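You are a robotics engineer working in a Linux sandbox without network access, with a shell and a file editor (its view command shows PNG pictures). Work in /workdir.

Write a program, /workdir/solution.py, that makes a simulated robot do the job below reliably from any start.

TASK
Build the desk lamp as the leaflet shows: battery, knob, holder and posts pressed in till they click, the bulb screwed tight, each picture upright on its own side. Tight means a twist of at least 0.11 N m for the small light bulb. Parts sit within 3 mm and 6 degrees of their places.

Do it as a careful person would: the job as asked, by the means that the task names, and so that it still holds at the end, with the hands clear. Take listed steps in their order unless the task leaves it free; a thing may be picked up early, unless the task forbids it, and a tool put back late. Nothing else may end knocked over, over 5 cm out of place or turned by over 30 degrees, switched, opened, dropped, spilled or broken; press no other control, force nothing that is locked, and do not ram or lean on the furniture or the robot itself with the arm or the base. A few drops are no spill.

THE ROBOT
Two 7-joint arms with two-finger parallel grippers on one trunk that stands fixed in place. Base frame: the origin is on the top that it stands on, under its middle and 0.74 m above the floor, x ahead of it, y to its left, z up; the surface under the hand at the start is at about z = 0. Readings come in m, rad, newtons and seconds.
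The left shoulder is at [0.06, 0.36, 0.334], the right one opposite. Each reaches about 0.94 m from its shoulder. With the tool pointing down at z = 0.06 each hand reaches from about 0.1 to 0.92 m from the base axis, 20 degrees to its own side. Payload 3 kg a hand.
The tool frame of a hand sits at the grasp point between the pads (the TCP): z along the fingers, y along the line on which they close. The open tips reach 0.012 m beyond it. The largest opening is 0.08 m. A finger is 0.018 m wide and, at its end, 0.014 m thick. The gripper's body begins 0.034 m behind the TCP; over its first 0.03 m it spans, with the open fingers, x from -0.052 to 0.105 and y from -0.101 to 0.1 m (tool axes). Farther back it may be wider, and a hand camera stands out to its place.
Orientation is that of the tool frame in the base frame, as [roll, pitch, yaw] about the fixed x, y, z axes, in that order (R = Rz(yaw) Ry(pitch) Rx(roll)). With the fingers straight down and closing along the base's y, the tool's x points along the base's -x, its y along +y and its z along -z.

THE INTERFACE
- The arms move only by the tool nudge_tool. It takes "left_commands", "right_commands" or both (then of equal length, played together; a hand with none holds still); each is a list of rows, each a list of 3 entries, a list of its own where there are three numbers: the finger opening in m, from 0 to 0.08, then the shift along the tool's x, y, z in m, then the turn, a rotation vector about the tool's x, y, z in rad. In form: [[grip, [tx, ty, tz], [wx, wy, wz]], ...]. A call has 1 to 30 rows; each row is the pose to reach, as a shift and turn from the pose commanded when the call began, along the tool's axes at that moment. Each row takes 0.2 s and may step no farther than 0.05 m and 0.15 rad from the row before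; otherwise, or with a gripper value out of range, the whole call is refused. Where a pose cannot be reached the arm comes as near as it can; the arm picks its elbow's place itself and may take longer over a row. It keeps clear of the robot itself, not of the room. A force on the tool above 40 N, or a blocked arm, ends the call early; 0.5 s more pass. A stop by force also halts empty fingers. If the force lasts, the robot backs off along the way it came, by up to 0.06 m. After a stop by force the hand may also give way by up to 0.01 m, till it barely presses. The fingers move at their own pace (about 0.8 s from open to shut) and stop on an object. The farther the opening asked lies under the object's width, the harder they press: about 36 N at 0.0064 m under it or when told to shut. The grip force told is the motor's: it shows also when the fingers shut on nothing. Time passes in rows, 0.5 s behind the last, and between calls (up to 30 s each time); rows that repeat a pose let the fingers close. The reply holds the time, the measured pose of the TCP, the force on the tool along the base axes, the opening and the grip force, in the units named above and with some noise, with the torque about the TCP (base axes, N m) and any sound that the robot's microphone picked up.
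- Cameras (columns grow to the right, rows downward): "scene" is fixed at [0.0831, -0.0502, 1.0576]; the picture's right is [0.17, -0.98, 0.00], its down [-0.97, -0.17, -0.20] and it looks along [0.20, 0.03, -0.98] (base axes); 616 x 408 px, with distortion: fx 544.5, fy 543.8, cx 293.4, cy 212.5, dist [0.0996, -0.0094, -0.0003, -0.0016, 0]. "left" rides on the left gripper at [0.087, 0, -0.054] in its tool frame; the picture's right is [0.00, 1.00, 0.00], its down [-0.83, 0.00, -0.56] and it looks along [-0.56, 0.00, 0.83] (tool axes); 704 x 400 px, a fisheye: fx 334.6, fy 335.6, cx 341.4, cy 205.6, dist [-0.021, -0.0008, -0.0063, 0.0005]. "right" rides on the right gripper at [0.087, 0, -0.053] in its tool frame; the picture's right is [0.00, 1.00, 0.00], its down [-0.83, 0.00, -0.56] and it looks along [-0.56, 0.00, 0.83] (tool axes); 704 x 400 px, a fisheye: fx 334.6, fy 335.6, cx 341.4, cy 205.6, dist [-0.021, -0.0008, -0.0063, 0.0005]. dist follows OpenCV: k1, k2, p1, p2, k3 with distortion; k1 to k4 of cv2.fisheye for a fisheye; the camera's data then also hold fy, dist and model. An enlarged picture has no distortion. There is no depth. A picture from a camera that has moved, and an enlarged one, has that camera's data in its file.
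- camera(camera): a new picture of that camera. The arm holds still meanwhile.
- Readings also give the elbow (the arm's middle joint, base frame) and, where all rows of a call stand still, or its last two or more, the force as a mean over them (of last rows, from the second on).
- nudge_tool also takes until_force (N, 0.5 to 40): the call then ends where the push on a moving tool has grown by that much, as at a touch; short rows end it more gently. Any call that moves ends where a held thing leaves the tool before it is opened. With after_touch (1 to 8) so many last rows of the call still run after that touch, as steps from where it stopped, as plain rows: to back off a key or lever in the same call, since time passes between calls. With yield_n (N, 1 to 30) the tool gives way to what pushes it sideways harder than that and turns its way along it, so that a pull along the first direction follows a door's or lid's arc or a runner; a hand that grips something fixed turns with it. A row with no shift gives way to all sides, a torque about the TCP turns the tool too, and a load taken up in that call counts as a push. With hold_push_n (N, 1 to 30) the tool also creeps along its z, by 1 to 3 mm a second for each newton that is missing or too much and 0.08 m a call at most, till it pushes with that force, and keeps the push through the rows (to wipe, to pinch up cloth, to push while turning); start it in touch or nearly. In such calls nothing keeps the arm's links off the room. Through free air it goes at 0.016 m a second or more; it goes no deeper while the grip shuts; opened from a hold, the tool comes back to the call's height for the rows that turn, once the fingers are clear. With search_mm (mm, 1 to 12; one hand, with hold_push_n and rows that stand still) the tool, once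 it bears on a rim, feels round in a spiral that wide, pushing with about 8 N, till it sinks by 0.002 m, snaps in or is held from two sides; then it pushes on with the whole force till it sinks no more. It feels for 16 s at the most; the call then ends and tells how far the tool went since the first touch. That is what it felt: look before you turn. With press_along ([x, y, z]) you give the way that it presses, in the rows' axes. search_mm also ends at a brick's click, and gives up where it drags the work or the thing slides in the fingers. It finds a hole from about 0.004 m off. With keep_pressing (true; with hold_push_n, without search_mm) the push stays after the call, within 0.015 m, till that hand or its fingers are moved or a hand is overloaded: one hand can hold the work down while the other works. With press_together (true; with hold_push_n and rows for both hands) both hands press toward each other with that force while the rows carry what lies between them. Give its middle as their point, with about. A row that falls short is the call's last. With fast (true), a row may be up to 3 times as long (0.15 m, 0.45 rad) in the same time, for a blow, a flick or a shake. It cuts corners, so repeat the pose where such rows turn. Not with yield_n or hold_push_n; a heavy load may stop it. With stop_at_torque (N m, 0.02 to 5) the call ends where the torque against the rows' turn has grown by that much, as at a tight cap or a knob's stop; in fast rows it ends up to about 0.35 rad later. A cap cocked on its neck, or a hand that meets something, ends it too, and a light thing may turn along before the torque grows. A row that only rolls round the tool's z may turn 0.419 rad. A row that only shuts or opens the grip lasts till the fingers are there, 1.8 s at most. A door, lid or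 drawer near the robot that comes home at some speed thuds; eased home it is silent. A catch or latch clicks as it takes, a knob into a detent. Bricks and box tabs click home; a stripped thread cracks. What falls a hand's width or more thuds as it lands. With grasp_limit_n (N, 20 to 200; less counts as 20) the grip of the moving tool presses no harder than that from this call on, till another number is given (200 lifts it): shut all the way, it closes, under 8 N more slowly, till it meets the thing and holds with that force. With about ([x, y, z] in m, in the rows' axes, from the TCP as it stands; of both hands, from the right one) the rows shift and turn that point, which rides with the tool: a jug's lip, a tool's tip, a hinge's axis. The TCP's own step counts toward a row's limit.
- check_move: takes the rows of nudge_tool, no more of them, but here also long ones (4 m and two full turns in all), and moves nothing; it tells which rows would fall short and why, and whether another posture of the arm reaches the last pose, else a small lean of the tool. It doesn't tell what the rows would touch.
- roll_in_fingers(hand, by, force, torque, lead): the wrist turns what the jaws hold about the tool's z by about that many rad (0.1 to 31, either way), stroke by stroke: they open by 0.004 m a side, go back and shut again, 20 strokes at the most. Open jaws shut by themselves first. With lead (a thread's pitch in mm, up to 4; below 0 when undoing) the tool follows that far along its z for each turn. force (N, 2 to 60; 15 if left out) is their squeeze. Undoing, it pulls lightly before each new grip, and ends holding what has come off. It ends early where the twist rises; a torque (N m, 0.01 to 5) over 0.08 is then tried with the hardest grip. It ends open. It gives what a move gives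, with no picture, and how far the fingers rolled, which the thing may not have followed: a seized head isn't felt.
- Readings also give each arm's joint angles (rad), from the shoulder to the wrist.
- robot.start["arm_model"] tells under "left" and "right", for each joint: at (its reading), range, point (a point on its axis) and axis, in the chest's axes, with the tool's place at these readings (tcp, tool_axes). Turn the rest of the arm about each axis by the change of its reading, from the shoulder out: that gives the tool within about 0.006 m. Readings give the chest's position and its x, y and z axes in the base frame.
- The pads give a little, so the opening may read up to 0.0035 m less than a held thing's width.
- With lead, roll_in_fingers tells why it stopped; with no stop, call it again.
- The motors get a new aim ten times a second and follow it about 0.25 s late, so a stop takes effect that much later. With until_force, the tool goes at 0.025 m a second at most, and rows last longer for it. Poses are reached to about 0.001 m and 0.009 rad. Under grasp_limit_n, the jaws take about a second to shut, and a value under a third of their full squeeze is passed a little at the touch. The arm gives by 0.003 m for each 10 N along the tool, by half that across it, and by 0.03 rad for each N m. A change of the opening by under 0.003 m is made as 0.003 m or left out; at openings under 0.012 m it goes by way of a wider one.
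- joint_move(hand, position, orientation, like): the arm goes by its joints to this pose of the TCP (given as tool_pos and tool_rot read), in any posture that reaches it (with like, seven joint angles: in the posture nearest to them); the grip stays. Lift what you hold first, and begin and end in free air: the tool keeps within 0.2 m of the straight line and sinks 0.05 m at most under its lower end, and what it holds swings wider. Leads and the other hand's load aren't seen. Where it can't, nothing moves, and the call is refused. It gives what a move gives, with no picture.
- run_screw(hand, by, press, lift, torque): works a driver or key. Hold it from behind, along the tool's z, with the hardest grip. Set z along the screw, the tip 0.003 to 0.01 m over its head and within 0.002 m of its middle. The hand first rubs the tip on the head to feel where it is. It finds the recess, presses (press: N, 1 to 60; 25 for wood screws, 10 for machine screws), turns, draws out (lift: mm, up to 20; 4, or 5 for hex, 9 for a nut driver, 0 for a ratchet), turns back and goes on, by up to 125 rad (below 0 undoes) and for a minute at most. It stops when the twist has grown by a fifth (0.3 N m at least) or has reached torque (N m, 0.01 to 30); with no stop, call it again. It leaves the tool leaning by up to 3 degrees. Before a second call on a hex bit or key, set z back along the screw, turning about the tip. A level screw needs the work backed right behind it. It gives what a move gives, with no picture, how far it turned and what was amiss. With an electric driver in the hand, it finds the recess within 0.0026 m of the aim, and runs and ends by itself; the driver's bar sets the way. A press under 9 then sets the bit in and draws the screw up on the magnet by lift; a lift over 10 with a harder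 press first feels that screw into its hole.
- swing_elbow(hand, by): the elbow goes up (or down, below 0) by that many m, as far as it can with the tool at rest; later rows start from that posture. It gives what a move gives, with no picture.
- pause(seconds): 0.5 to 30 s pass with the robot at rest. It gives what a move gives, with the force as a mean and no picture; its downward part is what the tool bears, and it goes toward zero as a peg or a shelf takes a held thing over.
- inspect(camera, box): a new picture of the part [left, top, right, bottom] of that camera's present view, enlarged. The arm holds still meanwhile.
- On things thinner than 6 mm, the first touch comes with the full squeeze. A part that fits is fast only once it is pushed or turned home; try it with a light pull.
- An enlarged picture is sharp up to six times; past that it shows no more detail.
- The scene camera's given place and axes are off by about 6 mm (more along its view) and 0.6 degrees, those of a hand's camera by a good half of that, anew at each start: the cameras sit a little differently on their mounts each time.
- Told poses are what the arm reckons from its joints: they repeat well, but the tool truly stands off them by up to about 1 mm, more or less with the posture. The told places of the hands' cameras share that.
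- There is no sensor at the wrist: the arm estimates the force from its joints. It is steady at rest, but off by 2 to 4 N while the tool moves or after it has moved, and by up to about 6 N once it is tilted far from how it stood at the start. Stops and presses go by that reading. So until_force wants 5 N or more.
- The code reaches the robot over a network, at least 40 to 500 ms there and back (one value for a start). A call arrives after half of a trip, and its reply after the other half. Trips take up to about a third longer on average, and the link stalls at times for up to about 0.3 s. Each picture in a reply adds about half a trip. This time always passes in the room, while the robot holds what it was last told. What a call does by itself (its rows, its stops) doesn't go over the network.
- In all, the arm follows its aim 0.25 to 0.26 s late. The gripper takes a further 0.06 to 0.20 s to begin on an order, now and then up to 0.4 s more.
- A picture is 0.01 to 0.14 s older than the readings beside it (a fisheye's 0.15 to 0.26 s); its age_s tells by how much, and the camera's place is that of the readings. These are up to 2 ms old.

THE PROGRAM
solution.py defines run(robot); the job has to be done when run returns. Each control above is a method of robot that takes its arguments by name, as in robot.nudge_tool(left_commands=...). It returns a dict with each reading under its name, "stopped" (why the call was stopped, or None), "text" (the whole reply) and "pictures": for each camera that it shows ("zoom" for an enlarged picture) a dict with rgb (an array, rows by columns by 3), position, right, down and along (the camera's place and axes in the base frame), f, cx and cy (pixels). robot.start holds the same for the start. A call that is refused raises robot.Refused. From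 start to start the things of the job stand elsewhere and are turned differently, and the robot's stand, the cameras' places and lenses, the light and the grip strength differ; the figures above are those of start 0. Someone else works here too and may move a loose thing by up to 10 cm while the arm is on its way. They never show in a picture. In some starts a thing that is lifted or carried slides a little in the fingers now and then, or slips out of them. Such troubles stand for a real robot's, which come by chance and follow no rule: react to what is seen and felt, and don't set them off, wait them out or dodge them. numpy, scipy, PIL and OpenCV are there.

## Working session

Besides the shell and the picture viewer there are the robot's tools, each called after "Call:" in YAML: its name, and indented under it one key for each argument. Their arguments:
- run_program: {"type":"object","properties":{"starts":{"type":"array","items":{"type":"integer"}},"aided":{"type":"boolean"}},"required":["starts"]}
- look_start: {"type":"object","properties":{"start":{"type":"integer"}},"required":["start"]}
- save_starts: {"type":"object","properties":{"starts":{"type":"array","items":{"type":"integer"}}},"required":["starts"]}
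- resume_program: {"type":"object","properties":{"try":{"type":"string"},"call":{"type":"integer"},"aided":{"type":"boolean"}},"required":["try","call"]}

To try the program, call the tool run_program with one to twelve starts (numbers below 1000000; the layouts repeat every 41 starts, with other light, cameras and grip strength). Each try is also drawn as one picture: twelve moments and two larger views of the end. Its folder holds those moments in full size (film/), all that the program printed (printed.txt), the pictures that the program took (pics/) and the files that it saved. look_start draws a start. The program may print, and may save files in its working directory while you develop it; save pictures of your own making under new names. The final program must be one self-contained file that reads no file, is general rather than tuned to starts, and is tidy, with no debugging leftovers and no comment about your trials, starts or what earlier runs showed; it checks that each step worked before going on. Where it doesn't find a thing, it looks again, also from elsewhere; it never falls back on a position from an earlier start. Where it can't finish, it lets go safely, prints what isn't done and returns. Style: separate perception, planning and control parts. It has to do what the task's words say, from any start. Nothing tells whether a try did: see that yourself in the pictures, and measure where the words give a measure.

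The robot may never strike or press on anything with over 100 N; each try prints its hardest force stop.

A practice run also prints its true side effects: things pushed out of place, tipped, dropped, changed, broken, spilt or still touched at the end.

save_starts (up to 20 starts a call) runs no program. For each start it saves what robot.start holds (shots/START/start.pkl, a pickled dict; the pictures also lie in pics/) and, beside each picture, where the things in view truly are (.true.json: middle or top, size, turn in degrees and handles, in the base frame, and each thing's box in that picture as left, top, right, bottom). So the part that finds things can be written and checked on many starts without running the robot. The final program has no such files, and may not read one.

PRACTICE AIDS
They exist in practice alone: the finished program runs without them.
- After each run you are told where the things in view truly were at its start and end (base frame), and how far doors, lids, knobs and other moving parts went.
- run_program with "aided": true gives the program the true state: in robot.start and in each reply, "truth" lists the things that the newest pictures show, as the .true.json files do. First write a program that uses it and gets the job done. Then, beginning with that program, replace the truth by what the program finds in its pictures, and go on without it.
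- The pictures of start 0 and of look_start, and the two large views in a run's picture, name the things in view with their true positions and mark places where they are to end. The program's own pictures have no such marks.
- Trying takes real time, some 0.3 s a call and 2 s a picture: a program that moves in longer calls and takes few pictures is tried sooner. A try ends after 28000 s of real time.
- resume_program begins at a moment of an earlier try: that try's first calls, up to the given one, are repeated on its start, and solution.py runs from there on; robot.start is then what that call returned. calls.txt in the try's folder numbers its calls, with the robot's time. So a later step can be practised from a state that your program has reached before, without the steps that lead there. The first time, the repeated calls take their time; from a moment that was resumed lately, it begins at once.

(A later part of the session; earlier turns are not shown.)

```bash
cd /workdir/dev; ls; wc -l p*.py; cat p6_moves.py
```

```text
bak1
bak2
bak3
bak4
body.py
build.sh
cmp.py
dv.py
dw.py
ed.py
exlib.py
kin.py
leaf.py
log.sh
mont.py
old
p0_geo.py
p1_shapes.py
p2_kit.py
p3_vision.py
p4_find.py
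p5_plan.py
p6_moves.py
p7_control.py
p8_scout.py
p9_build.py
refit.py
rel.py
resume.sh
t1.py
t_panel.py
t_plan.py
t_slide.py
t_study.py
tr.py
tv.py
x_across.py
x_batt.py
x_collect.py
x_debug.py
x_drop.py
x_drop2.py
x_flag.py
x_probe.py
    72 p0_geo.py
   146 p1_shapes.py
    99 p2_kit.py
   322 p3_vision.py
   264 p4_find.py
   362 p5_plan.py
   416 p6_moves.py
   287 p7_control.py
   230 p8_scout.py
   456 p9_build.py
  2654 total


# ======================================================================================
# Planning: the parts, how each may be held, and the way from where it lies to its seat
# ======================================================================================

@dataclass
class Grasp:
    """The tool's pose in a part's frame, the part's width between the pads, and the cost of a poor hold.

    In a `rough` grasp the part may be narrower than that, and there is no telling how it comes to sit."""
    pose: np.ndarray
    width: float
    handicap: float = 0.0
    rough: bool = False

    @property
    def opening(self):
        return min(self.width + 0.011, 0.08)

    @property
    def gape(self):
        """The opening at which the fingers leave the camera a clear view of the part."""
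        return max(self.opening, 0.06)


@dataclass
class Part:
    """`seats` are equally right poses on the base; the part first meets its place `entry` above them.

    It may be let go `short` over its seat, to be pressed home with a fingertip. Once in the mouth,
    it is drawn back along its x by `draw`, so that what juts out ahead clears the rim."""
    name: str
    shape: Shape
    seats: list
    grasps: list
    entry: float
    fit: str = "loose"
    short: float = 0.0
    draw: float = 0.0


def pinches(height, width, turns, pitches, rolls=(0,), yaw=0, back=0, handicap=0.0):
    """Grasps at a height on a part's axis: turned about it in steps, pitched, rolled and drawn back (mm, degrees)."""
    return [Grasp(shift(z=height * MM) @ turn(z=math.radians(yaw + 360 * k / turns)) @ FINGERS_DOWN
                  @ turn(y=math.radians(pitch)) @ turn(z=math.radians(roll)) @ shift(z=-back * MM), width * MM, handicap)
            for k in range(turns) for pitch in pitches for roll in rolls]


def by_top_end(width, turns):
    """Grasps on the upper end of a post or a panel: deep ones, and shallow ones for where the palm has no room."""
    return pinches(92, width, turns, (0, 15, -15)) + pinches(100, width, turns, (0, 15, -15), handicap=1.5)


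def rough_grasps(thing):
    """Grasps from any side on a thing as it lies, narrow ones and wide ones, the best first."""
    shape, balls, grasps = thing.shape, thing_spheres(thing), []
    size = shape.high - shape.low
    length = size * (np.arange(3) == np.argmax(size))
    shares = (0, 0.25, -0.25, 0.4, -0.4) if size.max() > 0.07 and shape is not ROOF else (0,)
    heading = math.atan2(*(thing.pose[:3, :3] @ length)[1::-1])
    for share, k, pitch, roll in itertools.product(shares, range(24), np.linspace(-0.9, 0.9, 7), (0, 0.35, -0.35)):
        tool = (shift(*apply(thing.pose, shape.middle + share * length)) @ turn(z=heading + k * math.pi / 12)
                @ FINGERS_DOWN @ turn(y=pitch) @ turn(x=roll))
        x, y, z, radius = carry(inv(tool)[None], balls)[0].T
        least = max(-(z - radius)[np.abs(x) < 0.05].min() - 0.024, 0.007 * (shape is ROOF))
        for back in (least, least + 0.008):
            between = (np.abs(x) < 0.008 + radius) & (z + back < 0.011 + radius)
            if (between & (z + back < 0.005 + radius)).any():
                low, high = (y - radius)[between].min(), (y + radius)[between].max()
                pose = inv(thing.pose) @ tool @ shift(0, (low + high) / 2, -back)
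                handicap = 2 * abs(share) + 2 * abs(pitch) + 4 * abs(roll) + 100 * (back - least) + 20 * (high - low)
                widths = [width for width in (0.012, 0.022, 0.032, 0.042, 0.056, 0.072) if width > high - low]
                grasps += [Grasp(pose, width, handicap + 25 * (0.072 - width), True) for width in {*widths[:1], *widths[-1:]}]
    return sorted(grasps, key=lambda grasp: grasp.handicap)


def seats(x, y, z, turns, yaw=0.0):
    return [flat_pose(x * MM, y * MM, yaw + 2 * math.pi * k / turns, z * MM) for k in range(turns)]


def panel(name, x, y):
    by_edges = [grasp for height in (50, 30, 70) for grasp in pinches(height, 71, 2, (90, -90), yaw=90, back=9)]
    return Part(name, PANELS[name], seats(x, LAMP_AXIS_Y + y, DECK, 2, math.pi / 2 if x else 0.0),
                by_top_end(3, 2) + by_edges, 110 * MM, "slide")


SIDEWAYS, UPSIDE_DOWN = (60, 75, 90, 105, 120, -60, -75, -90, -105, -120), (180, 160, -160)
POST_NAMES = [f"post {k + 1}" for k in range(4)]
STEPS = [
    Part("battery", BATTERY, seats(CLIP_X, CONTROLS_Y, DECK, 1),
         pinches(14, 26.5, 2, (0, 10, -10, 20, -20, 30)) + pinches(17.5, 48.5, 2, (0, 12, -12, 25), yaw=90)
         + pinches(22, 26.5, 2, (0,), handicap=4.0) + pinches(7, 48.5, 2, UPSIDE_DOWN + SIDEWAYS, yaw=90, back=4)
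         + pinches(8.5, 17, 2, (90,), (90, -90), back=21),
         10 * MM, "click", 3 * MM, 2.4 * MM),
    Part("knob", KNOB, seats(SHAFT_X, CONTROLS_Y, 24.5, 12),
         pinches(14, 23.6, 12, (0, 25, -20)) + pinches(3, 23.6, 12, UPSIDE_DOWN + SIDEWAYS), 11 * MM, "click", 8 * MM),
    Part("holder", HOLDER, seats(0, LAMP_AXIS_Y, DECK, 4),
         pinches(23, 28, 24, (0,)) + pinches(0, 28, 24, UPSIDE_DOWN + SIDEWAYS) + pinches(13, 28, 24, SIDEWAYS)
         + pinches(7.5, 37, 24, (90,), (90, -90)), 11 * MM, "click", 8 * MM),
    Part("bulb", BULB, seats(0, LAMP_AXIS_Y, DECK + 10.7, 12),
         pinches(46, 35, 12, (0,)) + pinches(7, 13.4, 24, SIDEWAYS) + pinches(43.5, 35, 24, SIDEWAYS, (0, 20, -20)),
         15 * MM, "screw"),
    *[Part(name, POST, seats(x, y, DECK, 4),
           by_top_end(16, 4) + [grasp for height in (55, 30, 70) for grasp in pinches(height, 16, 4, SIDEWAYS)], 11 * MM, "click", 8 * MM)
      for name, (x, y) in zip(POST_NAMES, POST_HOLES)],
    panel("tree", 0, 40), panel("rocket", -40, 0), panel("star", 40, 0), panel("heart", 0, -40),
    Part("roof", ROOF, seats(0, LAMP_AXIS_Y, DECK + 110, 4), pinches(19.5, 18, 12, (0,)) + pinches(22.5, 18, 12, (25, -20)), 9 * MM)]


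@dataclass
class Reach:
    """A way for a hand to bring a grasp to a part's pose, or to `short` over it.

    The arm goes by its joints to `posture`, where the tool stands at `before`, and then straight on."""
    hand: str
    grasp: Grasp
    pose: np.ndarray
    before: np.ndarray
    short: float = 0.0
    posture: np.ndarray = None
    cost: float = math.inf

    @property
    def tool(self):
        return shift(z=self.short) @ self.pose @ self.grasp.pose


@dataclass
class Choice:
    """A reach to pick a part up, with the cost of the whole way to its seat and the changes of grasp on that way."""
    reach: Reach = None
    cost: float = math.inf
    changes: float = math.inf


def cheapest(options):
    return min(options, key=lambda option: option.cost, default=None)


def camera_pose(target, distance, azimuth, slant):
    """A camera that faces the target along the azimuth, slanted from straight down."""
    return shift(*target) @ turn(z=azimuth) @ turn(y=-slant) @ shift(z=distance) @ FINGERS_DOWN @ turn(z=math.pi / 2)


class Tactics:
    """Chooses grasps, seats, places to hand a part over or to lay it down, and places to look from.

    `tried` lists reaches that have failed, and `barred` those that an arm couldn't follow;
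    `leeway` tells how far things may yet be pushed aside."""

    STAND_OFF, HOVER, STROKE = 0.06, 0.035, 1.9
    LENS = np.array([0.087, 0.0, -0.054])

    def __init__(self, planner):
        self.planner, self.world = planner, planner.world
        self.parked = {hand: planner.body(hand, planner.homes[hand], hand_spheres(0.08))[0] for hand in HANDS}
        self.tried, self.barred, self.leeway = [], [], {"base": math.inf, "stand": 0.04, "rack": 0.04}

    def dislike(self, hand, tool):
        """The cost of reaching over to the other arm's side, and of doing again what has failed before."""
        def count(failures):
            return sum(failed.hand == hand and (np.abs(failed.tool - tool) < (0.1, 0.1, 0.1, 0.015)).all() for failed in failures)

        across = -np.sign(self.planner.chains[hand].shoulder[1]) * tool[1, 3]
        return math.inf if count(self.barred) else 10 * max(0.0, across - 0.08) + 1.5 * count(self.tried)

    def feasible(self, reaches, skip=(), alone=True):
        """Those of the reaches that are free, with their postures and costs filled in."""
        out = []
        for reach in reaches:
            reach.cost = math.inf
        for hand, width in sorted({(reach.hand, reach.grasp.width) for reach in reaches}):
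            group = [reach for reach in reaches if (reach.hand, reach.grasp.width) == (hand, width)]
            balls = np.vstack([hand_spheres(group[0].grasp.opening), finger_spheres(width)])
            paths = np.array([np.linspace(reach.before, reach.tool, 5) for reach in group])
            room = self.planner.hand_room(paths.reshape(-1, 4, 4), balls, skip).reshape(-1, 5).min(1)
            free = np.flatnonzero(room > 0.5 * MM)
            postures, costs = self.planner.postures(hand, paths[free, ::2], self.parked[OTHER[hand]] if alone else None)
            for k, posture, cost in zip(free, postures, costs):
                group[k].posture = posture[0]
                group[k].cost = cost + 1.5 * max(0.0, 1 - room[k] / 0.012) + self.dislike(hand, group[k].tool)
            out += [reach for reach in group if math.isfinite(reach.cost)]
        return sorted(out, key=lambda reach: reach.cost)

    def hidden_share(self, eye, thing):
        """How much of a thing is hidden from the eye by others."""
        points = (thing.corners + thing.middle) / 2
        return np.any([other.hides(eye, points) for other in self.world.others() if other.pose is not thing.pose], axis=0).mean()

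    def lift_needed(self, tool, grasp, ground=0.0):
        """By how much the open fingers at a tool pose have to be raised to clear the ground."""
        tips = box(0.018, grasp.opening + 0.028, (0, 0.012))
        return max(0.0, ground + 1.5 * MM - apply(tool, tips)[:, 2].min())

    def picks(self, part, pose, grasps):
        """The ways to take hold of a part that rests at a pose, the fingers drawn back where the ground is near."""
        reaches, lowest = [], apply(pose, part.shape.points)[:, 2].min()
        for grasp in grasps:
            tool = pose @ grasp.pose
            if not grasp.rough and (tool[2, 2] > -0.8 or abs(tool[2, 1]) > 0.45):
                continue
            back = self.lift_needed(tool, grasp, lowest + MM if lowest > 0.01 else 0.0) / -tool[2, 2]
            if back < min(0.014 if grasp.rough else 0.008, 0.011 - apply(inv(grasp.pose), part.shape.points)[:, 2].min()):
                grasp = replace(grasp, pose=grasp.pose @ shift(z=-back))
                reaches += [Reach(hand, grasp, pose, pose @ grasp.pose @ shift(z=-self.STAND_OFF)) for hand in HANDS]
        reaches = self.feasible(reaches, [part.name])
        for reach in reaches:
            reach.cost += 2.5 * lean_of(reach.tool @ FINGERS_DOWN) + reach.grasp.handicap
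            reach.cost += 2 * self.hidden_share(apply(reach.before, self.LENS), Thing(part.shape, pose))
        return sorted(reaches, key=lambda reach: reach.cost)

    def seatings(self, part, hand, grasps):
        """The ways in which a hand could seat the part by one of the grasps, or set it in to be pressed home."""
        upright = [grasp for grasp in grasps if lean_of(grasp.pose @ FINGERS_DOWN) < 0.6]
        poses = [self.world.things["base"].pose @ seat for seat in part.seats]
        reaches = self.feasible([Reach(hand, grasp, pose, shift(z=part.entry + self.HOVER) @ pose @ grasp.pose, short)
                                 for grasp in upright for pose in poses for short in {0.0, part.short}], [part.name])
        for reach in reaches:
            reach.cost += (4 if part.fit == "screw" else 1) * lean_of(reach.tool @ FINGERS_DOWN) + 3 * (reach.short > 0)
        return sorted(reaches, key=lambda reach: reach.cost)

    def backdrop(self, reach, end):
        """The tool pose nearest to a reach's start at which the camera sees a point of the load against bare table."""
        eye = apply(reach.before, self.LENS)
        rays = apply(reach.before, end + box(0.04, 0.008, 0)) - eye
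        behind = np.linspace(eye + rays, eye + rays * eye[2] / -rays[:, 2:], 12).reshape(-1, 3)
        steps = np.arange(-0.18, 0.19, 0.03)
        shifts = np.array([shift(x, y) for x in steps for y in steps])
        bare = room_to_boxes(carry(shifts, np.c_[behind, np.full(len(behind), 0.012)]), self.world.boxes()) > 0
        raised = reach.before @ inv(reach.grasp.pose)
        options = self.feasible([Reach(reach.hand, reach.grasp, by @ raised, reach.before) for by in shifts[bare]])
        best = min(options, key=lambda option: option.cost + 30 * gap(option.tool, reach.before)[0], default=None)
        return best.tool if best else reach.before

    def stroke(self, hand, joints, axis, opening):
        """The best free arc through which a hand can turn about its own axis.

        Returns the angle at which it begins, counted from the tool pose `axis`, its length,
        and whether the hand has to rise over something to get there."""
        middle, step = self.planner.chains[hand].roll_to(joints, 0.0), 0.05
        angles = np.arange(np.clip(middle - 1.6, -3.0, 0), np.clip(middle + 1.4, 0.01, 3.0), step)
        room = self.planner.hand_room(axis @ np.array([turn(z=a) for a in angles]), hand_spheres(opening), ["bulb"])
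        free = room >= min(0.004, room[np.argmin(np.abs(angles))])
        arcs = [(angles[a], angles[b - 1]) for a, b in np.flatnonzero(np.diff(np.r_[False, free, False])).reshape(-1, 2)]
        first, last = max(arcs, key=lambda arc: min(arc[1] - arc[0], self.STROKE) + 0.5 * (arc[0] - step < 0 < arc[1] + step))
        length = float(np.clip(last - first, 0.1, self.STROKE))
        return max(first, min(middle - length / 2, last - length)), length, not first - step < 0 < last + step

    def clearance(self, one, other):
        """The least room between two hands on one part, as each of them comes to its grasp, shuts, opens and leaves."""
        shut, swept = [], []
        for grasp in (one, other):
            path = np.array([grasp.pose @ shift(z=-back) for back in np.linspace(0, self.STAND_OFF, 6)])
            shut.append(carry(path[:1], hand_spheres(grasp.width))[0])
            swept.append(np.vstack([*carry(path, finger_spheres(grasp.opening)), *carry(path[-1:], finger_spheres(grasp.gape))]))
        return min(room_between(shut[0], np.vstack([shut[1], swept[1]])), room_between(shut[1], swept[0]))

    def partners(self, held, grasps):
        """Those grasps that the other hand can come to while the part is held by `held`, with the room at its palm."""
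        giver = carry(held.pose[None], hand_spheres(held.opening))[0]
        rooms = [(grasp, room_between(carry(grasp.pose[None], PALM_SPHERES), giver)[0]) for grasp in grasps]
        return [(grasp, room) for grasp, room in rooms if room > 0.005 and self.clearance(held, grasp) > 3 * MM]

    def final_grasps(self, part):
        """For each hand, the part's grasps by which it could seat it."""
        return {hand: list({id(r.grasp): r.grasp for r in self.seatings(part, hand, part.grasps)}.values()) for hand in HANDS}

    def pick(self, part, pose, finals):
        """The best way to pick a part up, going by what it takes from there to its seat."""
        best = Choice()
        for reach in self.picks(part, pose, part.grasps) if any(finals.values()) else []:
            if best.cost < reach.cost:
                break
            if seating := cheapest(self.seatings(part, reach.hand, [reach.grasp])):
                choice = Choice(reach, reach.cost + seating.cost, 0)
            elif partners := self.partners(reach.grasp, finals[OTHER[reach.hand]]):
                choice = Choice(reach, reach.cost + 4 - 30 * min(max(room for _, room in partners), 0.025), 1)
            else:
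                choice = Choice(reach, reach.cost + 8, 2) if self.world.carriers.get(part.name) is None else best
            best = cheapest([best, choice])
        return best

    def snatch(self, part):
        """A good way to get a loose part out of where it lies by a rough grasp, or None."""
        thing = self.world.things[part.name]
        grasps = rough_grasps(thing)
        return next(filter(None, (cheapest(self.picks(part, thing.pose, grasps[k:k + 400])) for k in range(0, len(grasps), 400))), None)

    def dragging(self, part):
        """How shut fingers can draw a low part to where it has more room: the reach that bears on it and the shift; or None."""
        thing = self.world.things[part.name]
        balls, boxes = thing_spheres(thing), self.world.boxes([part.name])
        pulls = [turn(z=k * math.pi / 6)[:3, 0] * distance for k in range(12) for distance in (0.03, 0.06, 0.1)]
        rooms = [room_to_boxes(carry(np.linspace(np.eye(4), shift(*pull), 9), balls), boxes, 0.06) for pull in pulls]
        gains = [(room[-1] - room[0] - 0.1 * np.linalg.norm(pull), pull) for room, pull in zip(rooms, pulls)
                 if room.min() > min(room[0] - 0.002, 0.002) and room[-1] > room[0] + 0.012]
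        offside = np.linalg.norm(balls[:, :2] - thing.middle[:2], axis=1) + 2 * balls[:, 2]
        grasps = [Grasp(inv(thing.pose) @ shift(x, y, z + radius + 0.012 + 0.004 * abs(pitch)) @ turn(z=k * math.pi / 4)
                        @ FINGERS_DOWN @ turn(y=pitch), 0.0, 20 * offside[n] + abs(pitch))
                  for n in np.argsort(offside)[:40:max(len(balls) // 24, 1)] for x, y, z, radius in [balls[n]]
                  for k in range(8) for pitch in (0, 0.45, -0.45)]
        starts = self.feasible([Reach(hand, grasp, thing.pose, shift(z=0.06) @ thing.pose @ grasp.pose)
                                for hand in HANDS for grasp in grasps], [part.name])
        starts = sorted(starts, key=lambda start: start.cost + start.grasp.handicap)[:100]
        for _, pull in sorted(gains, key=lambda gain: -gain[0]) if thing.corners[:, 2].max() < 0.06 else []:
            ends = [Reach(start.hand, start.grasp, shift(*pull) @ thing.pose, start.tool) for start in starts]
            self.feasible(ends, [part.name])
            if start := next((start for start, end in zip(starts, ends) if math.isfinite(end.cost)), None):
                return start, pull
        return None

    def meeting(self, part, giver, held, finals):
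        """Where two hands can pass a part: the giver's reach and the taker's, or None."""
        taker = OTHER[giver]
        places = [shift(x, y, z) @ turn(z=yaw) @ turn(y=tilt) for z in (0.17, 0.23, 0.3) for x in (0.3, 0.38, 0.46)
                  for y in (-0.06, 0.06) for yaw in (0, 0.5, -0.5) for tilt in (0, -0.4)]
        partners = self.partners(held, finals[taker])
        for grasp, _ in sorted(partners, key=lambda p: -min(p[1], 0.025) - 0.02 * abs(p[0].pose[:3, 1] @ held.pose[:3, 1]))[:3]:
            along = {giver: held.pose[:3, 2], taker: grasp.pose[:3, 2]}
            across = unit(along["right"] - along["left"])
            ahead = unit(np.cross(across, 1e-3 * held.pose[:3, 0] - along["right"] - along["left"]))
            frame = shift(*grasp.pose[:3, 3])
            frame[:3, :3] = np.c_[ahead, across, np.cross(ahead, across)]
            pairs = [[Reach(hand, g, place @ inv(frame), place @ inv(frame) @ g.pose @ shift(z=-self.STAND_OFF))
                      for hand, g in ((giver, held), (taker, grasp))] for place in places]
            self.feasible([reach for pair in pairs for reach in pair], [part.name], alone=False)
            for give, take in sorted(pairs, key=lambda pair: pair[0].cost + pair[1].cost + 5 * pair[1].tool[2, 3]):
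                if math.isfinite(give.cost + take.cost) and self._apart(give, take):
                    return give, take
        return None

    def _apart(self, *reaches):
        """Whether two arms keep their links off each other at the ends of their reaches."""
        bodies, links = [], []
        for reach in reaches:
            chain = self.planner.chains[reach.hand]
            q = chain.solve(reach.tool[None], reach.posture)[0]
            bodies.append(self.planner.body(reach.hand, q, PALM_SPHERES))
            links.append(chain.spheres_at(q))
        return min(room_between(links[0], bodies[1])[0], room_between(links[1], bodies[0])[0]) > 0.03

    def laying(self, part, hand, held, poses):
        """The ways to lay the held part down at one of the poses, or to let it go just over it."""
        over = shift(z=self.HOVER + 0.7 * part.shape.radius)
        reaches = [Reach(hand, held, pose, over @ pose @ held.pose, self.lift_needed(pose @ held.pose, held)) for pose in poses]
        return self.feasible([reach for reach in reaches if reach.short < 0.008], [part.name])

    def free_spots(self, part):
        """Places on the table with room for the part, the best first."""
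        spots = np.array([(x, y, 0.012, 0.0) for x in np.arange(0.16, 0.58, 0.03) for y in np.arange(-0.3, 0.36, 0.03)])
        room = room_to_boxes(spots[:, None], self.world.boxes([part.name]), 0.2) - part.shape.radius
        merit = np.minimum(room, 0.06) - 0.1 * np.linalg.norm(spots[:, :2] - (0.36, 0.0), axis=1)
        return [spots[k, :2] for k in np.argsort(-merit) if room[k] > 0.008]

    def resting_place(self, part, hand, held, finals):
        """A free place on the table from which the held part can be taken further, or None."""
        spins = np.array([turn(z=k * math.pi / 12) for k in range(24)])
        rests = (np.array(TUMBLES[part.shape])[:, None] @ spins).reshape(-1, 4, 4)
        rests = rests[np.abs((rests[:, 2, :3] @ part.shape.points.T).min(1) + rests[:, 2, 3]) < 0.3 * MM]
        steepest = rests[np.argmin((rests @ held.pose)[:, 2, 2])]
        rests = [turn(z=k * math.pi / 4) @ steepest for k in range(8) if (steepest @ held.pose)[2, 2] < -0.75]
        for spot in self.free_spots(part)[:12]:
            poses = [shift(*(spot - apply(rest, part.shape.middle)[:2])) @ rest for rest in rests]
            for reach in self.laying(part, hand, held, poses):
                if self.pick(part, reach.pose, finals).changes < 2:
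                    return reach
        return None

    def last_resort(self, part, hand, held):
        """A free place on the table for the held part just as it hangs in the fingers, from which it falls least; or None."""
        hung = [turn(z=k * math.pi / 4) @ FINGERS_DOWN @ turn(y=pitch) @ inv(held.pose) for k in range(8) for pitch in (0, 0.5, -0.5)]
        hung = [shift(*-apply(pose, part.shape.middle)[:2], -apply(pose, part.shape.points)[:, 2].min()) @ pose for pose in hung]
        for spot in self.free_spots(part)[:12]:
            if reaches := self.laying(part, hand, held, [shift(*spot) @ pose for pose in hung]):
                return min(reaches, key=lambda reach: reach.cost + 100 * apply(reach.pose, part.shape.middle)[2])
        return None

    def pushing(self, name, side, distance):
        """How open fingers can push a thing along from one of its sides: the reach to the push's start and the shift, or None."""
        thing, group = self.world.things[name], [name, *self.world.riders(name)]
        facing, (depth, breadth) = turn(z=side * math.pi / 2), np.roll(thing.shape.high[:2], side)
        way, span = (thing.pose @ facing)[:3, 0], min(0.7 * breadth, 0.07)
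        sweep = np.array([shift(*way * distance * share) for share in np.linspace(0, 1.1, 6)])
        room = room_to_boxes(carry(sweep, thing_spheres(thing)), self.world.boxes(group))
        if room.min() < min(0.002, room[0] - 0.002):
            return None
        places = [shift(-depth - 0.018 - 0.01 * lean, along, 0.018) @ turn(y=-lean) for lean in (0, 0.3)
                  for along in np.unique(np.linspace(-1, 1, 5) * min(breadth - span / 2 - 0.02, 0.035))]
        grasps = [Grasp(facing @ place @ turn(z=flip) @ FINGERS_DOWN, span) for place in places for flip in (0, math.pi)]
        starts = self.feasible([Reach(hand, grasp, thing.pose, shift(z=0.06) @ thing.pose @ grasp.pose)
                                for hand in HANDS for grasp in grasps])
        ends = [Reach(start.hand, start.grasp, shift(*way * (distance + 0.009)) @ thing.pose, start.tool) for start in starts]
        if not self.feasible(ends, group):
            return None
        return min(zip(starts, ends), key=lambda pair: pair[0].cost + pair[1].cost)[0], way * distance

    def shove(self, part):
        """The best push that makes room to pick and fit the part: what to push, the reach and the shift; or None."""
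        world, options = self.world, []
        for name, side, distance in itertools.product(self.leeway, range(4), (0.02, 0.035, 0.05, 0.075, 0.1)):
            if distance < self.leeway[name] and (push := self.pushing(name, side, distance)):
                before = world.things[name].pose
                world.move(name, shift(*push[1]) @ before)
                gain = self.pick(part, world.things[part.name].pose, self.final_grasps(part))
                options.append((gain.cost + 0.3 * push[0].cost + 10 * distance, name, *push))
                world.move(name, before)
        cost, *best = min(options, key=lambda option: option[0], default=(math.inf,))
        return best if math.isfinite(cost) else None

    def vantages(self, hand, cameras, mount, balls, other=None):
        """Those camera poses that the hand can take up, as (cost, camera pose, posture)."""
        tools, other = np.array(cameras) @ inv(mount), self.parked[OTHER[hand]] if other is None else other
        free = np.flatnonzero((self.planner.hand_room(tools, balls) > 0.03) & (room_between(carry(tools, balls), other) > 0.05))
        postures, costs = self.planner.postures(hand, tools[free, None], other)
        return [(cost, cameras[k], q[0]) for k, q, cost in zip(free, postures, costs) if math.isfinite(cost)]
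```

```bash
cd /workdir/dev; head -c 29000 p9_build.py
```

```text
# ======================================================================================
# Control: building the lamp
# ======================================================================================

TOUCH = 8.0


class Fitting:
    """One attempt to make a held part fast in its seat."""

    PRESS, TIGHT, LEAD, THREAD = 32.0, 0.11, 2.8 * MM, 5 * math.pi
    HOME, MOUTHS = 2.0 * MM, {"click": 1.3 * MM, "screw": 4 * MM, "slide": 5 * MM, "loose": 5 * MM}
    PECKS = 0.8 * MM * np.array([(0, 0), (0, 1), (0, -1), (1, 0), (-1, 0), (0, 2), (0, -2), (0, 0)])

    def __init__(self, crew, scout, part, reach):
        self.crew, self.scout, self.part, self.reach = crew, scout, part, reach
        self.world, self.arm = crew.world, crew.arms[reach.hand]
        self.seat = inv(self.world.things["base"].pose) @ reach.pose
        self.aside = (0.0, 0.0)
        self.clicks_before, self.turned, self.fast, self.tool = crew.link.clicks, 0.0, False, reach.tool

    @property
    def place(self):
        return self.world.things["base"].pose @ self.seat

    @property
    def proud(self):
        return (inv(self.place) @ self.arm.held.pose)[2, 3]

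    @property
    def on_rim(self):
        return self.proud > self.part.entry - self.MOUTHS[self.part.fit] and not self.clicked

    @property
    def clicked(self):
        return self.crew.link.clicks > self.clicks_before

    def over(self, height):
        """The tool pose that holds the part at a height over its seat, or a little aside of it."""
        x, y = self.aside
        return shift(z=height) @ self.place @ shift(x + self.part.draw / 3, y) @ inv(self.arm.load.pose)

    def gauge_panel(self):
        """Measures a panel where its lower end, which is hard to tell from the base's wood, shows against the table.

        Seen edge on, it shows that it has slid, but not how far: that takes a look from the side."""
        near = max(np.array([(35.5, 0, 3), (-35.5, 0, 3)]) * MM, key=lambda end: apply(self.arm.load.pose, end)[0])
        self.arm.glide(self.crew.tactics.backdrop(self.reach, apply(self.arm.load.pose, near)))
        before = self.arm.load.middle
        self.scout.gauge(self.arm.hand)
        if np.linalg.norm(self.arm.load.middle - before) > 0.003:
            self.scout.gauge_across(self.arm.hand)
        self.arm.glide(self.reach.before, 0.015)

    def line_up(self):
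        """Brings the part to just over its seat; False if a close look shows that the reach has to be planned anew."""
        arm, part = self.arm, self.part
        self.crew.travel(arm.hand, self.reach.posture)
        if part.fit == "slide":
            self.gauge_panel()
        for height in (0.016, 0.008):
            self.scout.locate(arm.hand, "base")
            if part.fit != "slide":
                self.scout.gauge(arm.hand)
            distance, angle = gap(self.over(self.reach.short), self.reach.tool)
            if distance > 0.008 or angle > 0.1:
                return False
            if arm.steer(self.over(part.entry + height), until_force=TOUCH):
                arm.rise(0.02)
                raise Setback(f"the {part.name} met something over its seat")
        return True

    def lower(self):
        """Lowers the part till it bears: slowly through the mouth and over the last stretch."""
        entry, end = self.part.entry, self.reach.short - 0.002
        heights = [*np.arange(entry + 0.001, entry - 0.004, -0.0012), *np.arange(entry - 0.005, 0.012, -0.008),
                   *np.arange(min(entry - 0.005, 0.01), end, -0.002), end]
        for _ in range(3):
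            rest = [self.over(height) for height in heights if height < self.proud or height == end]
            if not self.arm.play(rest, until_force=TOUCH) or self.part.fit != "slide" or self.on_rim or self.proud < self.HOME:
                return

    def hook_in(self):
        """Dips one long edge of the battery into its narrow clip, brings it up against that side and rights it there."""
        def tilted(side, across, height, lean):
            edge = shift(y=side * BATTERY.high[1])
            return (self.place @ shift(self.part.draw / 3, side * across * MM, self.part.entry + height * MM)
                    @ edge @ turn(x=-side * lean) @ inv(edge) @ inv(self.arm.load.pose))

        steps = [(-2, 6, 0.1), (-2, 5, 0.2), *[(-2, height, 0.2) for height in (3, 1, -0.5, -2, -2)],
                 *[(across, -2, 0.2) for across in (-1, 0, 1, 1.5, 1.5)], *[(1.5, -2, lean) for lean in (0.15, 0.1, 0.05, 0)]]
        paths = {side: np.array([tilted(side, *step) for step in steps]) for side in (1, -1)}
        rooms = {side: self.crew.planner.hand_room(path, hand_spheres(self.arm.width)).min() for side, path in paths.items()}
        side = max(rooms, key=rooms.get)
        if rooms[side] > 0:
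            self.arm.play(paths[side], until_force=2 * TOUCH)
            self.world.move("base", shift(*side * 1.0 * MM * self.place[:3, 1]) @ self.world.things["base"].pose)
            self.arm.steer(self.over(self.proud))
            self.lower()

    def find_mouth(self):
        """Lowers the part; as long as it lands on the rim, lifts it and tries a little aside."""
        for x, y in self.PECKS:
            if not self.on_rim:
                return
            self.aside = (2 * x if self.part.fit == "slide" else x, y)
            self.arm.home_in(self.over(self.part.entry + 0.002), self.arm.load.pose[:3, 3])
            self.lower()

    def draw_back(self, distance):
        if distance:
            self.arm.glide(shift(*-distance * self.place[:3, 0]) @ self.arm.aim, 0.001)

    def insert(self, second_way):
        """Lowers the part and presses what has to click; the second way is to rub round on the rim for the way in."""
        arm, fit, short = self.arm, self.part.fit, self.reach.short
        if self.part.shape is BATTERY and not second_way:
            self.hook_in()
        self.find_mouth()
        if second_way and fit in ("click", "loose") and self.on_rim:
            arm.play([arm.aim] * 5, hold_push_n=12.0, search_mm=2.5, press_along=(-arm.pose[2, :3]).tolist())
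        if fit == "click" and not self.clicked:
            arm.relax()
            self.draw_back(self.part.draw)
            arm.glide(shift(z=short - 0.012 - self.proud) @ arm.aim, 0.0015, until_force=self.PRESS * (0.6 if short else 1))
        arm.relax()
        if fit in ("click", "loose") and not self.clicked:
            self.scout.gauge(arm.hand)
        if self.on_rim or self.proud > 0.05:
            arm.rise(self.part.entry + 0.012 - self.proud)
            raise Setback(f"the {self.part.name} didn't go in")

    def release(self):
        self.tool, self.fast = self.arm.aim, self.part.fit in ("slide", "loose") or self.part.fit == "click" and self.clicked
        self.world.put(self.part.name, Thing(self.part.shape, self.place), "base")
        self.arm.let_go(self.reach.grasp.opening, shift(z=0.06) @ self.tool)

    def over_globe(self, height=0.0):
        """The tool pose, upright and turned as the hand is now, from which the bulb is screwed."""
        x, y, z = apply(self.place, (0, 0, 0.048 + height))
        return flat_pose(x, y, yaw_of(self.arm.pose @ FINGERS_DOWN), z) @ FINGERS_DOWN

    def come_to_globe(self, height=0.0):
        if self.arm.steer(self.over_globe(height), until_force=2 * TOUCH):
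            self.arm.rise(0.05)
            raise Setback("the fingers don't get round the bulb")

    def straddle_globe(self):
        """Brings the open fingers round the globe and back to where a stroke begins; returns that stroke's length."""
        first, length, blocked = self.crew.tactics.stroke(self.arm.hand, self.arm.joints, self.over_globe(), self.arm.grip)
        self.come_to_globe(0.08 * blocked)
        with suppress(OutOfReach):
            self.arm.glide(self.over_globe(0.08 * blocked) @ turn(z=first))
        self.come_to_globe()
        return length

    def screw(self):
        """Runs the bulb down its thread, then tightens it under a push that keeps the light base from turning along."""
        arm, stopped, firm = self.arm, False, 0
        arm.grip = 0.05
        arm.steer(self.over_globe(0.04))
        while not stopped and (free_run := self.THREAD - 1.2 - self.turned) > 0.1:
            rolled, stopped = arm.roll(min(self.straddle_globe(), free_run), self.TIGHT, self.LEAD)
            self.turned += rolled
        for _ in range(14):
            angle = min(self.straddle_globe(), 0.37)
            firm = firm + 1 if arm.wring(angle, squeeze=28.0, push=13.0) > 2 * self.TIGHT else 0
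            self.turned += angle
            self.fast = firm >= (1 if self.turned > self.THREAD + 0.2 else 4)
            if self.fast:
                break
        arm.rise(0.06)

    def press_home(self):
        """Presses a part that is all but in its seat down with a fingertip."""
        arm, tool = self.arm, self.tool
        tip = np.array([np.clip(-0.3 * tool[2, 0], -0.009, 0.009), 0.005, 0.012])
        on_top = shift(*apply(self.place, (self.part.draw, 0, self.part.shape.high[2])) - apply(tool, tip)) @ tool
        arm.steer(shift(z=0.04) @ on_top)
        arm.set_grip(0.0)
        arm.steer(shift(z=-0.002) @ on_top, until_force=TOUCH)
        self.draw_back(2 * self.part.draw)
        arm.steer(shift(z=-0.014) @ arm.aim, 0.002, until_force=self.PRESS if self.part.fit == "click" else 12.0)
        arm.rise(0.05)
        arm.set_grip(0.04)
        self.fast = self.clicked

    def make_sure(self):
        """Screws or presses the part home unless it is fast, and looks at it in its seat; tells whether it is home."""
        arm, part = self.arm, self.part
        for _ in range(3):
            if not self.fast:
                self.crew.return_to(arm.hand, shift(z=0.06) @ self.tool, self.reach.posture)
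                self.scout.locate(arm.hand, "base")
                self.screw() if part.fit == "screw" else self.press_home()
            self.scout.locate(arm.hand, "base")
            proud = self.scout.confirm(arm.hand, part.name)
            down = proud < self.HOME or self.turned > 0.9 * self.THREAD
            if {"click": self.clicked, "screw": self.fast and down}.get(part.fit, down):
                return True
            self.fast = False
        self.world.put(part.name, Thing(part.shape, shift(z=proud) @ self.place))
        return False


class Builder:
    """Brings part after part from where it lies to its seat."""

    PATIENCE, STEPS_A_PART, FUMBLES = 16, 60, 4

    def __init__(self, robot):
        self.crew = Crew(robot)
        self.scout = Scout(self.crew)
        self.world, self.tactics, self.arms = self.crew.world, self.crew.tactics, self.crew.arms
        self.to_do, self.fumbles, self.source, self.berths, self.fitting = list(STEPS), 0, None, {}, None

    @property
    def holder(self):
        """The arm that holds a part, or None."""
        return next((arm for arm in self.arms.values() if arm.part), None)

    def close_on(self, arm, part, grasp, pose):
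        """Goes straight in to the grasp, shuts the fingers and makes sure that the part is between them.

        For the thin edges of a panel that lies flat, the fingertips go on down till they touch."""
        tool = pose @ grasp.pose
        arm.grip = grasp.opening
        if arm.steer(tool @ shift(z=-0.035), until_force=TOUCH) or arm.steer(tool, 0.003, until_force=TOUCH):
            if gap(arm.pose, tool)[0] > (0.008 if grasp.rough else 0.0025):
                arm.glide(arm.aim @ shift(z=-0.04))
                raise Lost(part.name, "or something else was in the fingers' way")
            arm.steer(arm.pose @ shift(z=-0.3 * MM))
        elif part.fit == "slide" and grasp.width > 0.06:
            arm.glide(shift(z=-0.005) @ tool, 0.001, until_force=TOUCH)
            arm.relax()
        arm.set_grip(0.0)
        arm.link.rest()
        if not max(0.0 if grasp.rough else grasp.width - 0.0036, arm.EMPTY) < arm.width < grasp.width + 0.002:
            arm.let_go(grasp.opening, tool @ shift(z=-0.06))
            raise Lost(part.name, "didn't come to lie between the fingers")
        in_hand = inv(arm.pose) @ pose
        in_hand[1, 3] -= apply(in_hand, grasp.pose[:3, 3])[1]
        arm.hold(part, in_hand)

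    def pick(self, part, reach):
        """Picks the part up, unless a close look shows that the reach has to be planned anew."""
        arm = self.arms[reach.hand]
        self.crew.travel(reach.hand, reach.posture)
        arm.set_grip(reach.grasp.gape)
        self.scout.locate(reach.hand, part.name)
        pose = self.world.things[part.name].pose
        distance, angle = gap(pose @ reach.grasp.pose, reach.tool)
        if distance < 0.005 and angle < 0.1 and self.tactics.feasible([replace(reach, pose=pose)], [part.name]):
            self.close_on(arm, part, reach.grasp, pose)
            self.source, self.fumbles = (pose, self.world.carriers[part.name]), 0
            self.world.take(part.name)
            arm.rise(0.045, 0.012)

    def snatch(self, part, reach):
        """Picks the part up by a rough grasp, after which it has to be laid down and looked at anew."""
        arm = self.arms[reach.hand]
        self.crew.travel(reach.hand, reach.posture)
        arm.set_grip(reach.grasp.opening)
        self.close_on(arm, part, reach.grasp, reach.pose)
        self.source, self.fumbles = None, self.FUMBLES
        self.world.take(part.name)
        arm.glide(shift(z=0.01) @ arm.aim, 0.005)
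        arm.glide(arm.aim @ shift(z=-0.04), 0.012)

    def drag(self, part, reach, pull):
        """Draws a part along the table under the shut fingertips; after that it has to be looked at anew."""
        arm = self.arms[reach.hand]
        self.crew.travel(reach.hand, reach.posture)
        arm.set_grip(0.0)
        arm.steer(shift(z=0.008) @ reach.tool, until_force=TOUCH)
        if arm.steer(shift(z=-0.008) @ reach.tool, 0.002, until_force=TOUCH):
            arm.glide(shift(*pull) @ arm.aim, 0.0035, hold_push_n=TOUCH, press_along=(-arm.pose[2, :3]).tolist())
        arm.rise(0.06)
        arm.set_grip(arm.WIDE)
        self.world.astray.add(part.name)

    def put_down(self, part, reach):
        arm = self.arms[reach.hand]
        self.crew.travel(reach.hand, reach.posture)
        self.scout.gauge(reach.hand)
        if gap(reach.pose @ inv(arm.load.pose), reach.pose @ reach.grasp.pose)[0] > 0.004:
            return
        arm.steer(shift(z=reach.short - 0.5 * MM) @ reach.pose @ inv(arm.load.pose), until_force=6.0)
        put_back = self.source and reach.pose is self.source[0]
        self.world.put(part.name, Thing(part.shape, reach.pose), self.source[1] if put_back else None)
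        arm.let_go(reach.grasp.opening, arm.aim @ shift(z=-0.06))
        arm.set_grip(reach.grasp.gape)
        if self.fumbles >= self.FUMBLES:
            self.world.astray.add(part.name)
        else:
            self.scout.locate(reach.hand, part.name)
        self.fumbles = 0

    def hand_over(self, part, give, take):
        giver, taker = self.arms[give.hand], self.arms[take.hand]
        self.crew.travel(give.hand, give.posture)
        giver.steer(give.tool)
        self.crew.travel(take.hand, take.posture, alone=False)
        taker.set_grip(take.grasp.gape)
        self.scout.gauge(give.hand)
        view = self.crew.look(take.hand, grown(giver.held, 0.008))
        pose, match = in_fingers(view, giver.held, giver.pose, IN_OTHER_HAND)
        pose = pose if match > 0.3 else giver.held.pose
        distance, angle = gap(pose @ take.grasp.pose, take.tool)
        giver.load.pose = inv(giver.pose) @ pose
        if distance < 0.008 and angle < 0.12 and self.tactics.clearance(giver.grasp, take.grasp) > 2 * MM:
            self.close_on(taker, part, take.grasp, pose)
            giver.let_go(give.grasp.opening, giver.aim @ shift(z=-0.06))

    def seat(self, part, reach):
        """Lines the part up over its seat, lowers it in and lets go."""
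        fitting = Fitting(self.crew, self.scout, part, reach)
        self.fitting, self.berths["base"] = fitting, fitting.seat
        if fitting.line_up():
            fitting.insert(second_way=self.fumbles % 2 == 1)
            fitting.release()

    def shove(self, name, reach, push):
        """Pushes a thing along the table with open fingers, unless a close look shows that it stands elsewhere."""
        arm = self.arms[reach.hand]
        self.crew.travel(reach.hand, reach.posture)
        arm.set_grip(arm.WIDE)
        self.scout.locate(reach.hand, name)
        pose = self.world.things[name].pose
        if gap(pose @ reach.grasp.pose, reach.tool)[0] > 0.005:
            return
        arm.set_grip(reach.grasp.opening)
        if arm.steer(reach.tool, until_force=TOUCH):
            arm.rise(0.06)
            raise Setback(f"the fingers don't get down beside the {name}")
        arm.glide(shift(*push + 0.009 * unit(push)) @ arm.aim, 0.003, until_force=20.0)
        pushed = max((arm.pose[:3, 3] - reach.tool[:3, 3]) @ unit(push) - 0.009, 0.0)
        self.world.move(name, shift(*pushed * unit(push)) @ pose)
        self.tactics.leeway[name] -= pushed
        arm.glide(shift(*-0.006 * unit(push)) @ arm.aim)
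        arm.rise(0.06)
        arm.set_grip(arm.WIDE)
        self.scout.locate(reach.hand, name)

    def way_down(self, arm, finals):
        """A reach that lays the arm's load down: where it can be taken further, or back, or at least on a free place."""
        load = arm.part, arm.hand, arm.grasp
        return (self.tactics.resting_place(*load, finals) or self.source and cheapest(self.tactics.laying(*load, [self.source[0]]))
                or self.tactics.last_resort(*load))

    def way_to_get(self, part, finals):
        """The next step toward holding a part: a proper pick, or else something that makes one possible."""
        tactics, loose = self.tactics, any(finals.values()) and not self.world.carriers[part.name]
        pick = tactics.pick(part, self.world.things[part.name].pose, finals).reach
        if pick and not (loose and self.fumbles >= self.FUMBLES):
            return self.pick, part, pick
        if loose and (reach := tactics.snatch(part)) and self.fumbles not in (2, 6):
            return self.snatch, part, reach
        if loose and (drag := tactics.dragging(part)):
            return self.drag, part, *drag
        if pick:
            return self.pick, part, pick
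        return (shove := tactics.shove(part)) and (self.shove, *shove)

    def way_on(self, part, arm, finals):
        """The next step with a held part; after too many setbacks with one grasp, it is laid down for a new one."""
        if self.fumbles < self.FUMBLES:
            if ways := self.tactics.seatings(part, arm.hand, [arm.grasp]):
                return self.seat, part, min(ways, key=lambda way: way.cost + 0.7 * joint_span(arm.joints, way.posture))
            if meeting := self.tactics.meeting(part, arm.hand, arm.grasp, finals):
                return self.hand_over, part, *meeting
        return (reach := self.way_down(arm, finals)) and (self.put_down, part, reach)

    def advance(self, part):
        """Takes the part one step toward its seat, and notes the reaches of a step that fails."""
        finals = self.tactics.final_grasps(part)
        if not (plan := self.way_on(part, self.holder, finals) if self.holder else self.way_to_get(part, finals)):
            raise DeadEnd(f"there is no way on with the {part.name}")
        step, *arguments = plan
        try:
            step(*arguments)
        except Setback as setback:
            failures = self.tactics.barred if isinstance(setback, OutOfReach) else self.tactics.tried
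            failures += [argument for argument in arguments if isinstance(argument, Reach)]
            raise

    def is_seated(self, part):
        return self.world.carriers.get(part.name) == "base"

    def fit(self, part):
        """Works at one part till it is seated; looks over the table again when things go astray or setbacks pile up."""
        self.tactics.tried, self.tactics.barred, self.berths, self.fumbles = [], [], {}, 0
        if carrier := self.world.carriers[part.name]:
            self.berths[carrier] = inv(self.world.things[carrier].pose) @ self.world.things[part.name].pose
        setbacks, doubtful = 0, False
        for _ in range(self.STEPS_A_PART):
            try:
                if self.world.astray or doubtful:
                    doubtful = False
                    self.scout.resurvey(part, self.berths)
                if not self.is_seated(part):
                    self.advance(part)
                elif self.fitting.make_sure():
                    return
                else:
                    raise Setback(f"the {part.name} stands proud")
            except Setback as setback:
                print(f"Setback: {setback}")
                setbacks += setback.weight
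                self.fumbles += 1
                doubtful = setbacks % 4 == 3 or isinstance(setback, DeadEnd)
                if isinstance(setback, Lost) and not (self.holder and setback.name == part.name):
                    self.world.astray.add(setback.name)
                if setbacks >= self.PATIENCE:
                    break
        raise Setback(f"the {part.name} couldn't be fitted")

    def build(self):
        for attempts_left in (2, 1, 0):
            try:
                self.scout.survey()
                break
            except Setback as setback:
                print(f"Setback: {setback}")
                if not attempts_left:
                    raise
        while self.to_do:
            self.fit(self.to_do[0])
            self.to_do.pop(0)

    def withdraw(self):
        """Lays down whatever is still held, if need be right where it is, and takes both hands clear."""
        for _ in range(3):
            with suppress(Setback):
                if (arm := self.holder) and (reach := self.way_down(arm, self.tactics.final_grasps(arm.part))):
                    self.put_down(arm.part, reach)
        if arm := self.holder:
            with suppress(Setback):
                arm.glide(shift(z=-arm.pose[2, 3]) @ arm.aim, until_force=6.0)
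            with suppress(Setback):
                arm.let_go(arm.WIDE, shift(z=0.06) @ arm.aim)
        for hand in 2 * HANDS:
            with suppress(Setback):
                self.crew.park(hand)


def run(robot):
    builder = Builder(robot)
    try:
        builder.build()
        print("The lamp is built.")
    except Exception as trouble:
        print(f"Stopped: {trouble}. Not fitted: {', '.join(part.name for part in builder.to_do)}.")
    builder.withdraw()
```

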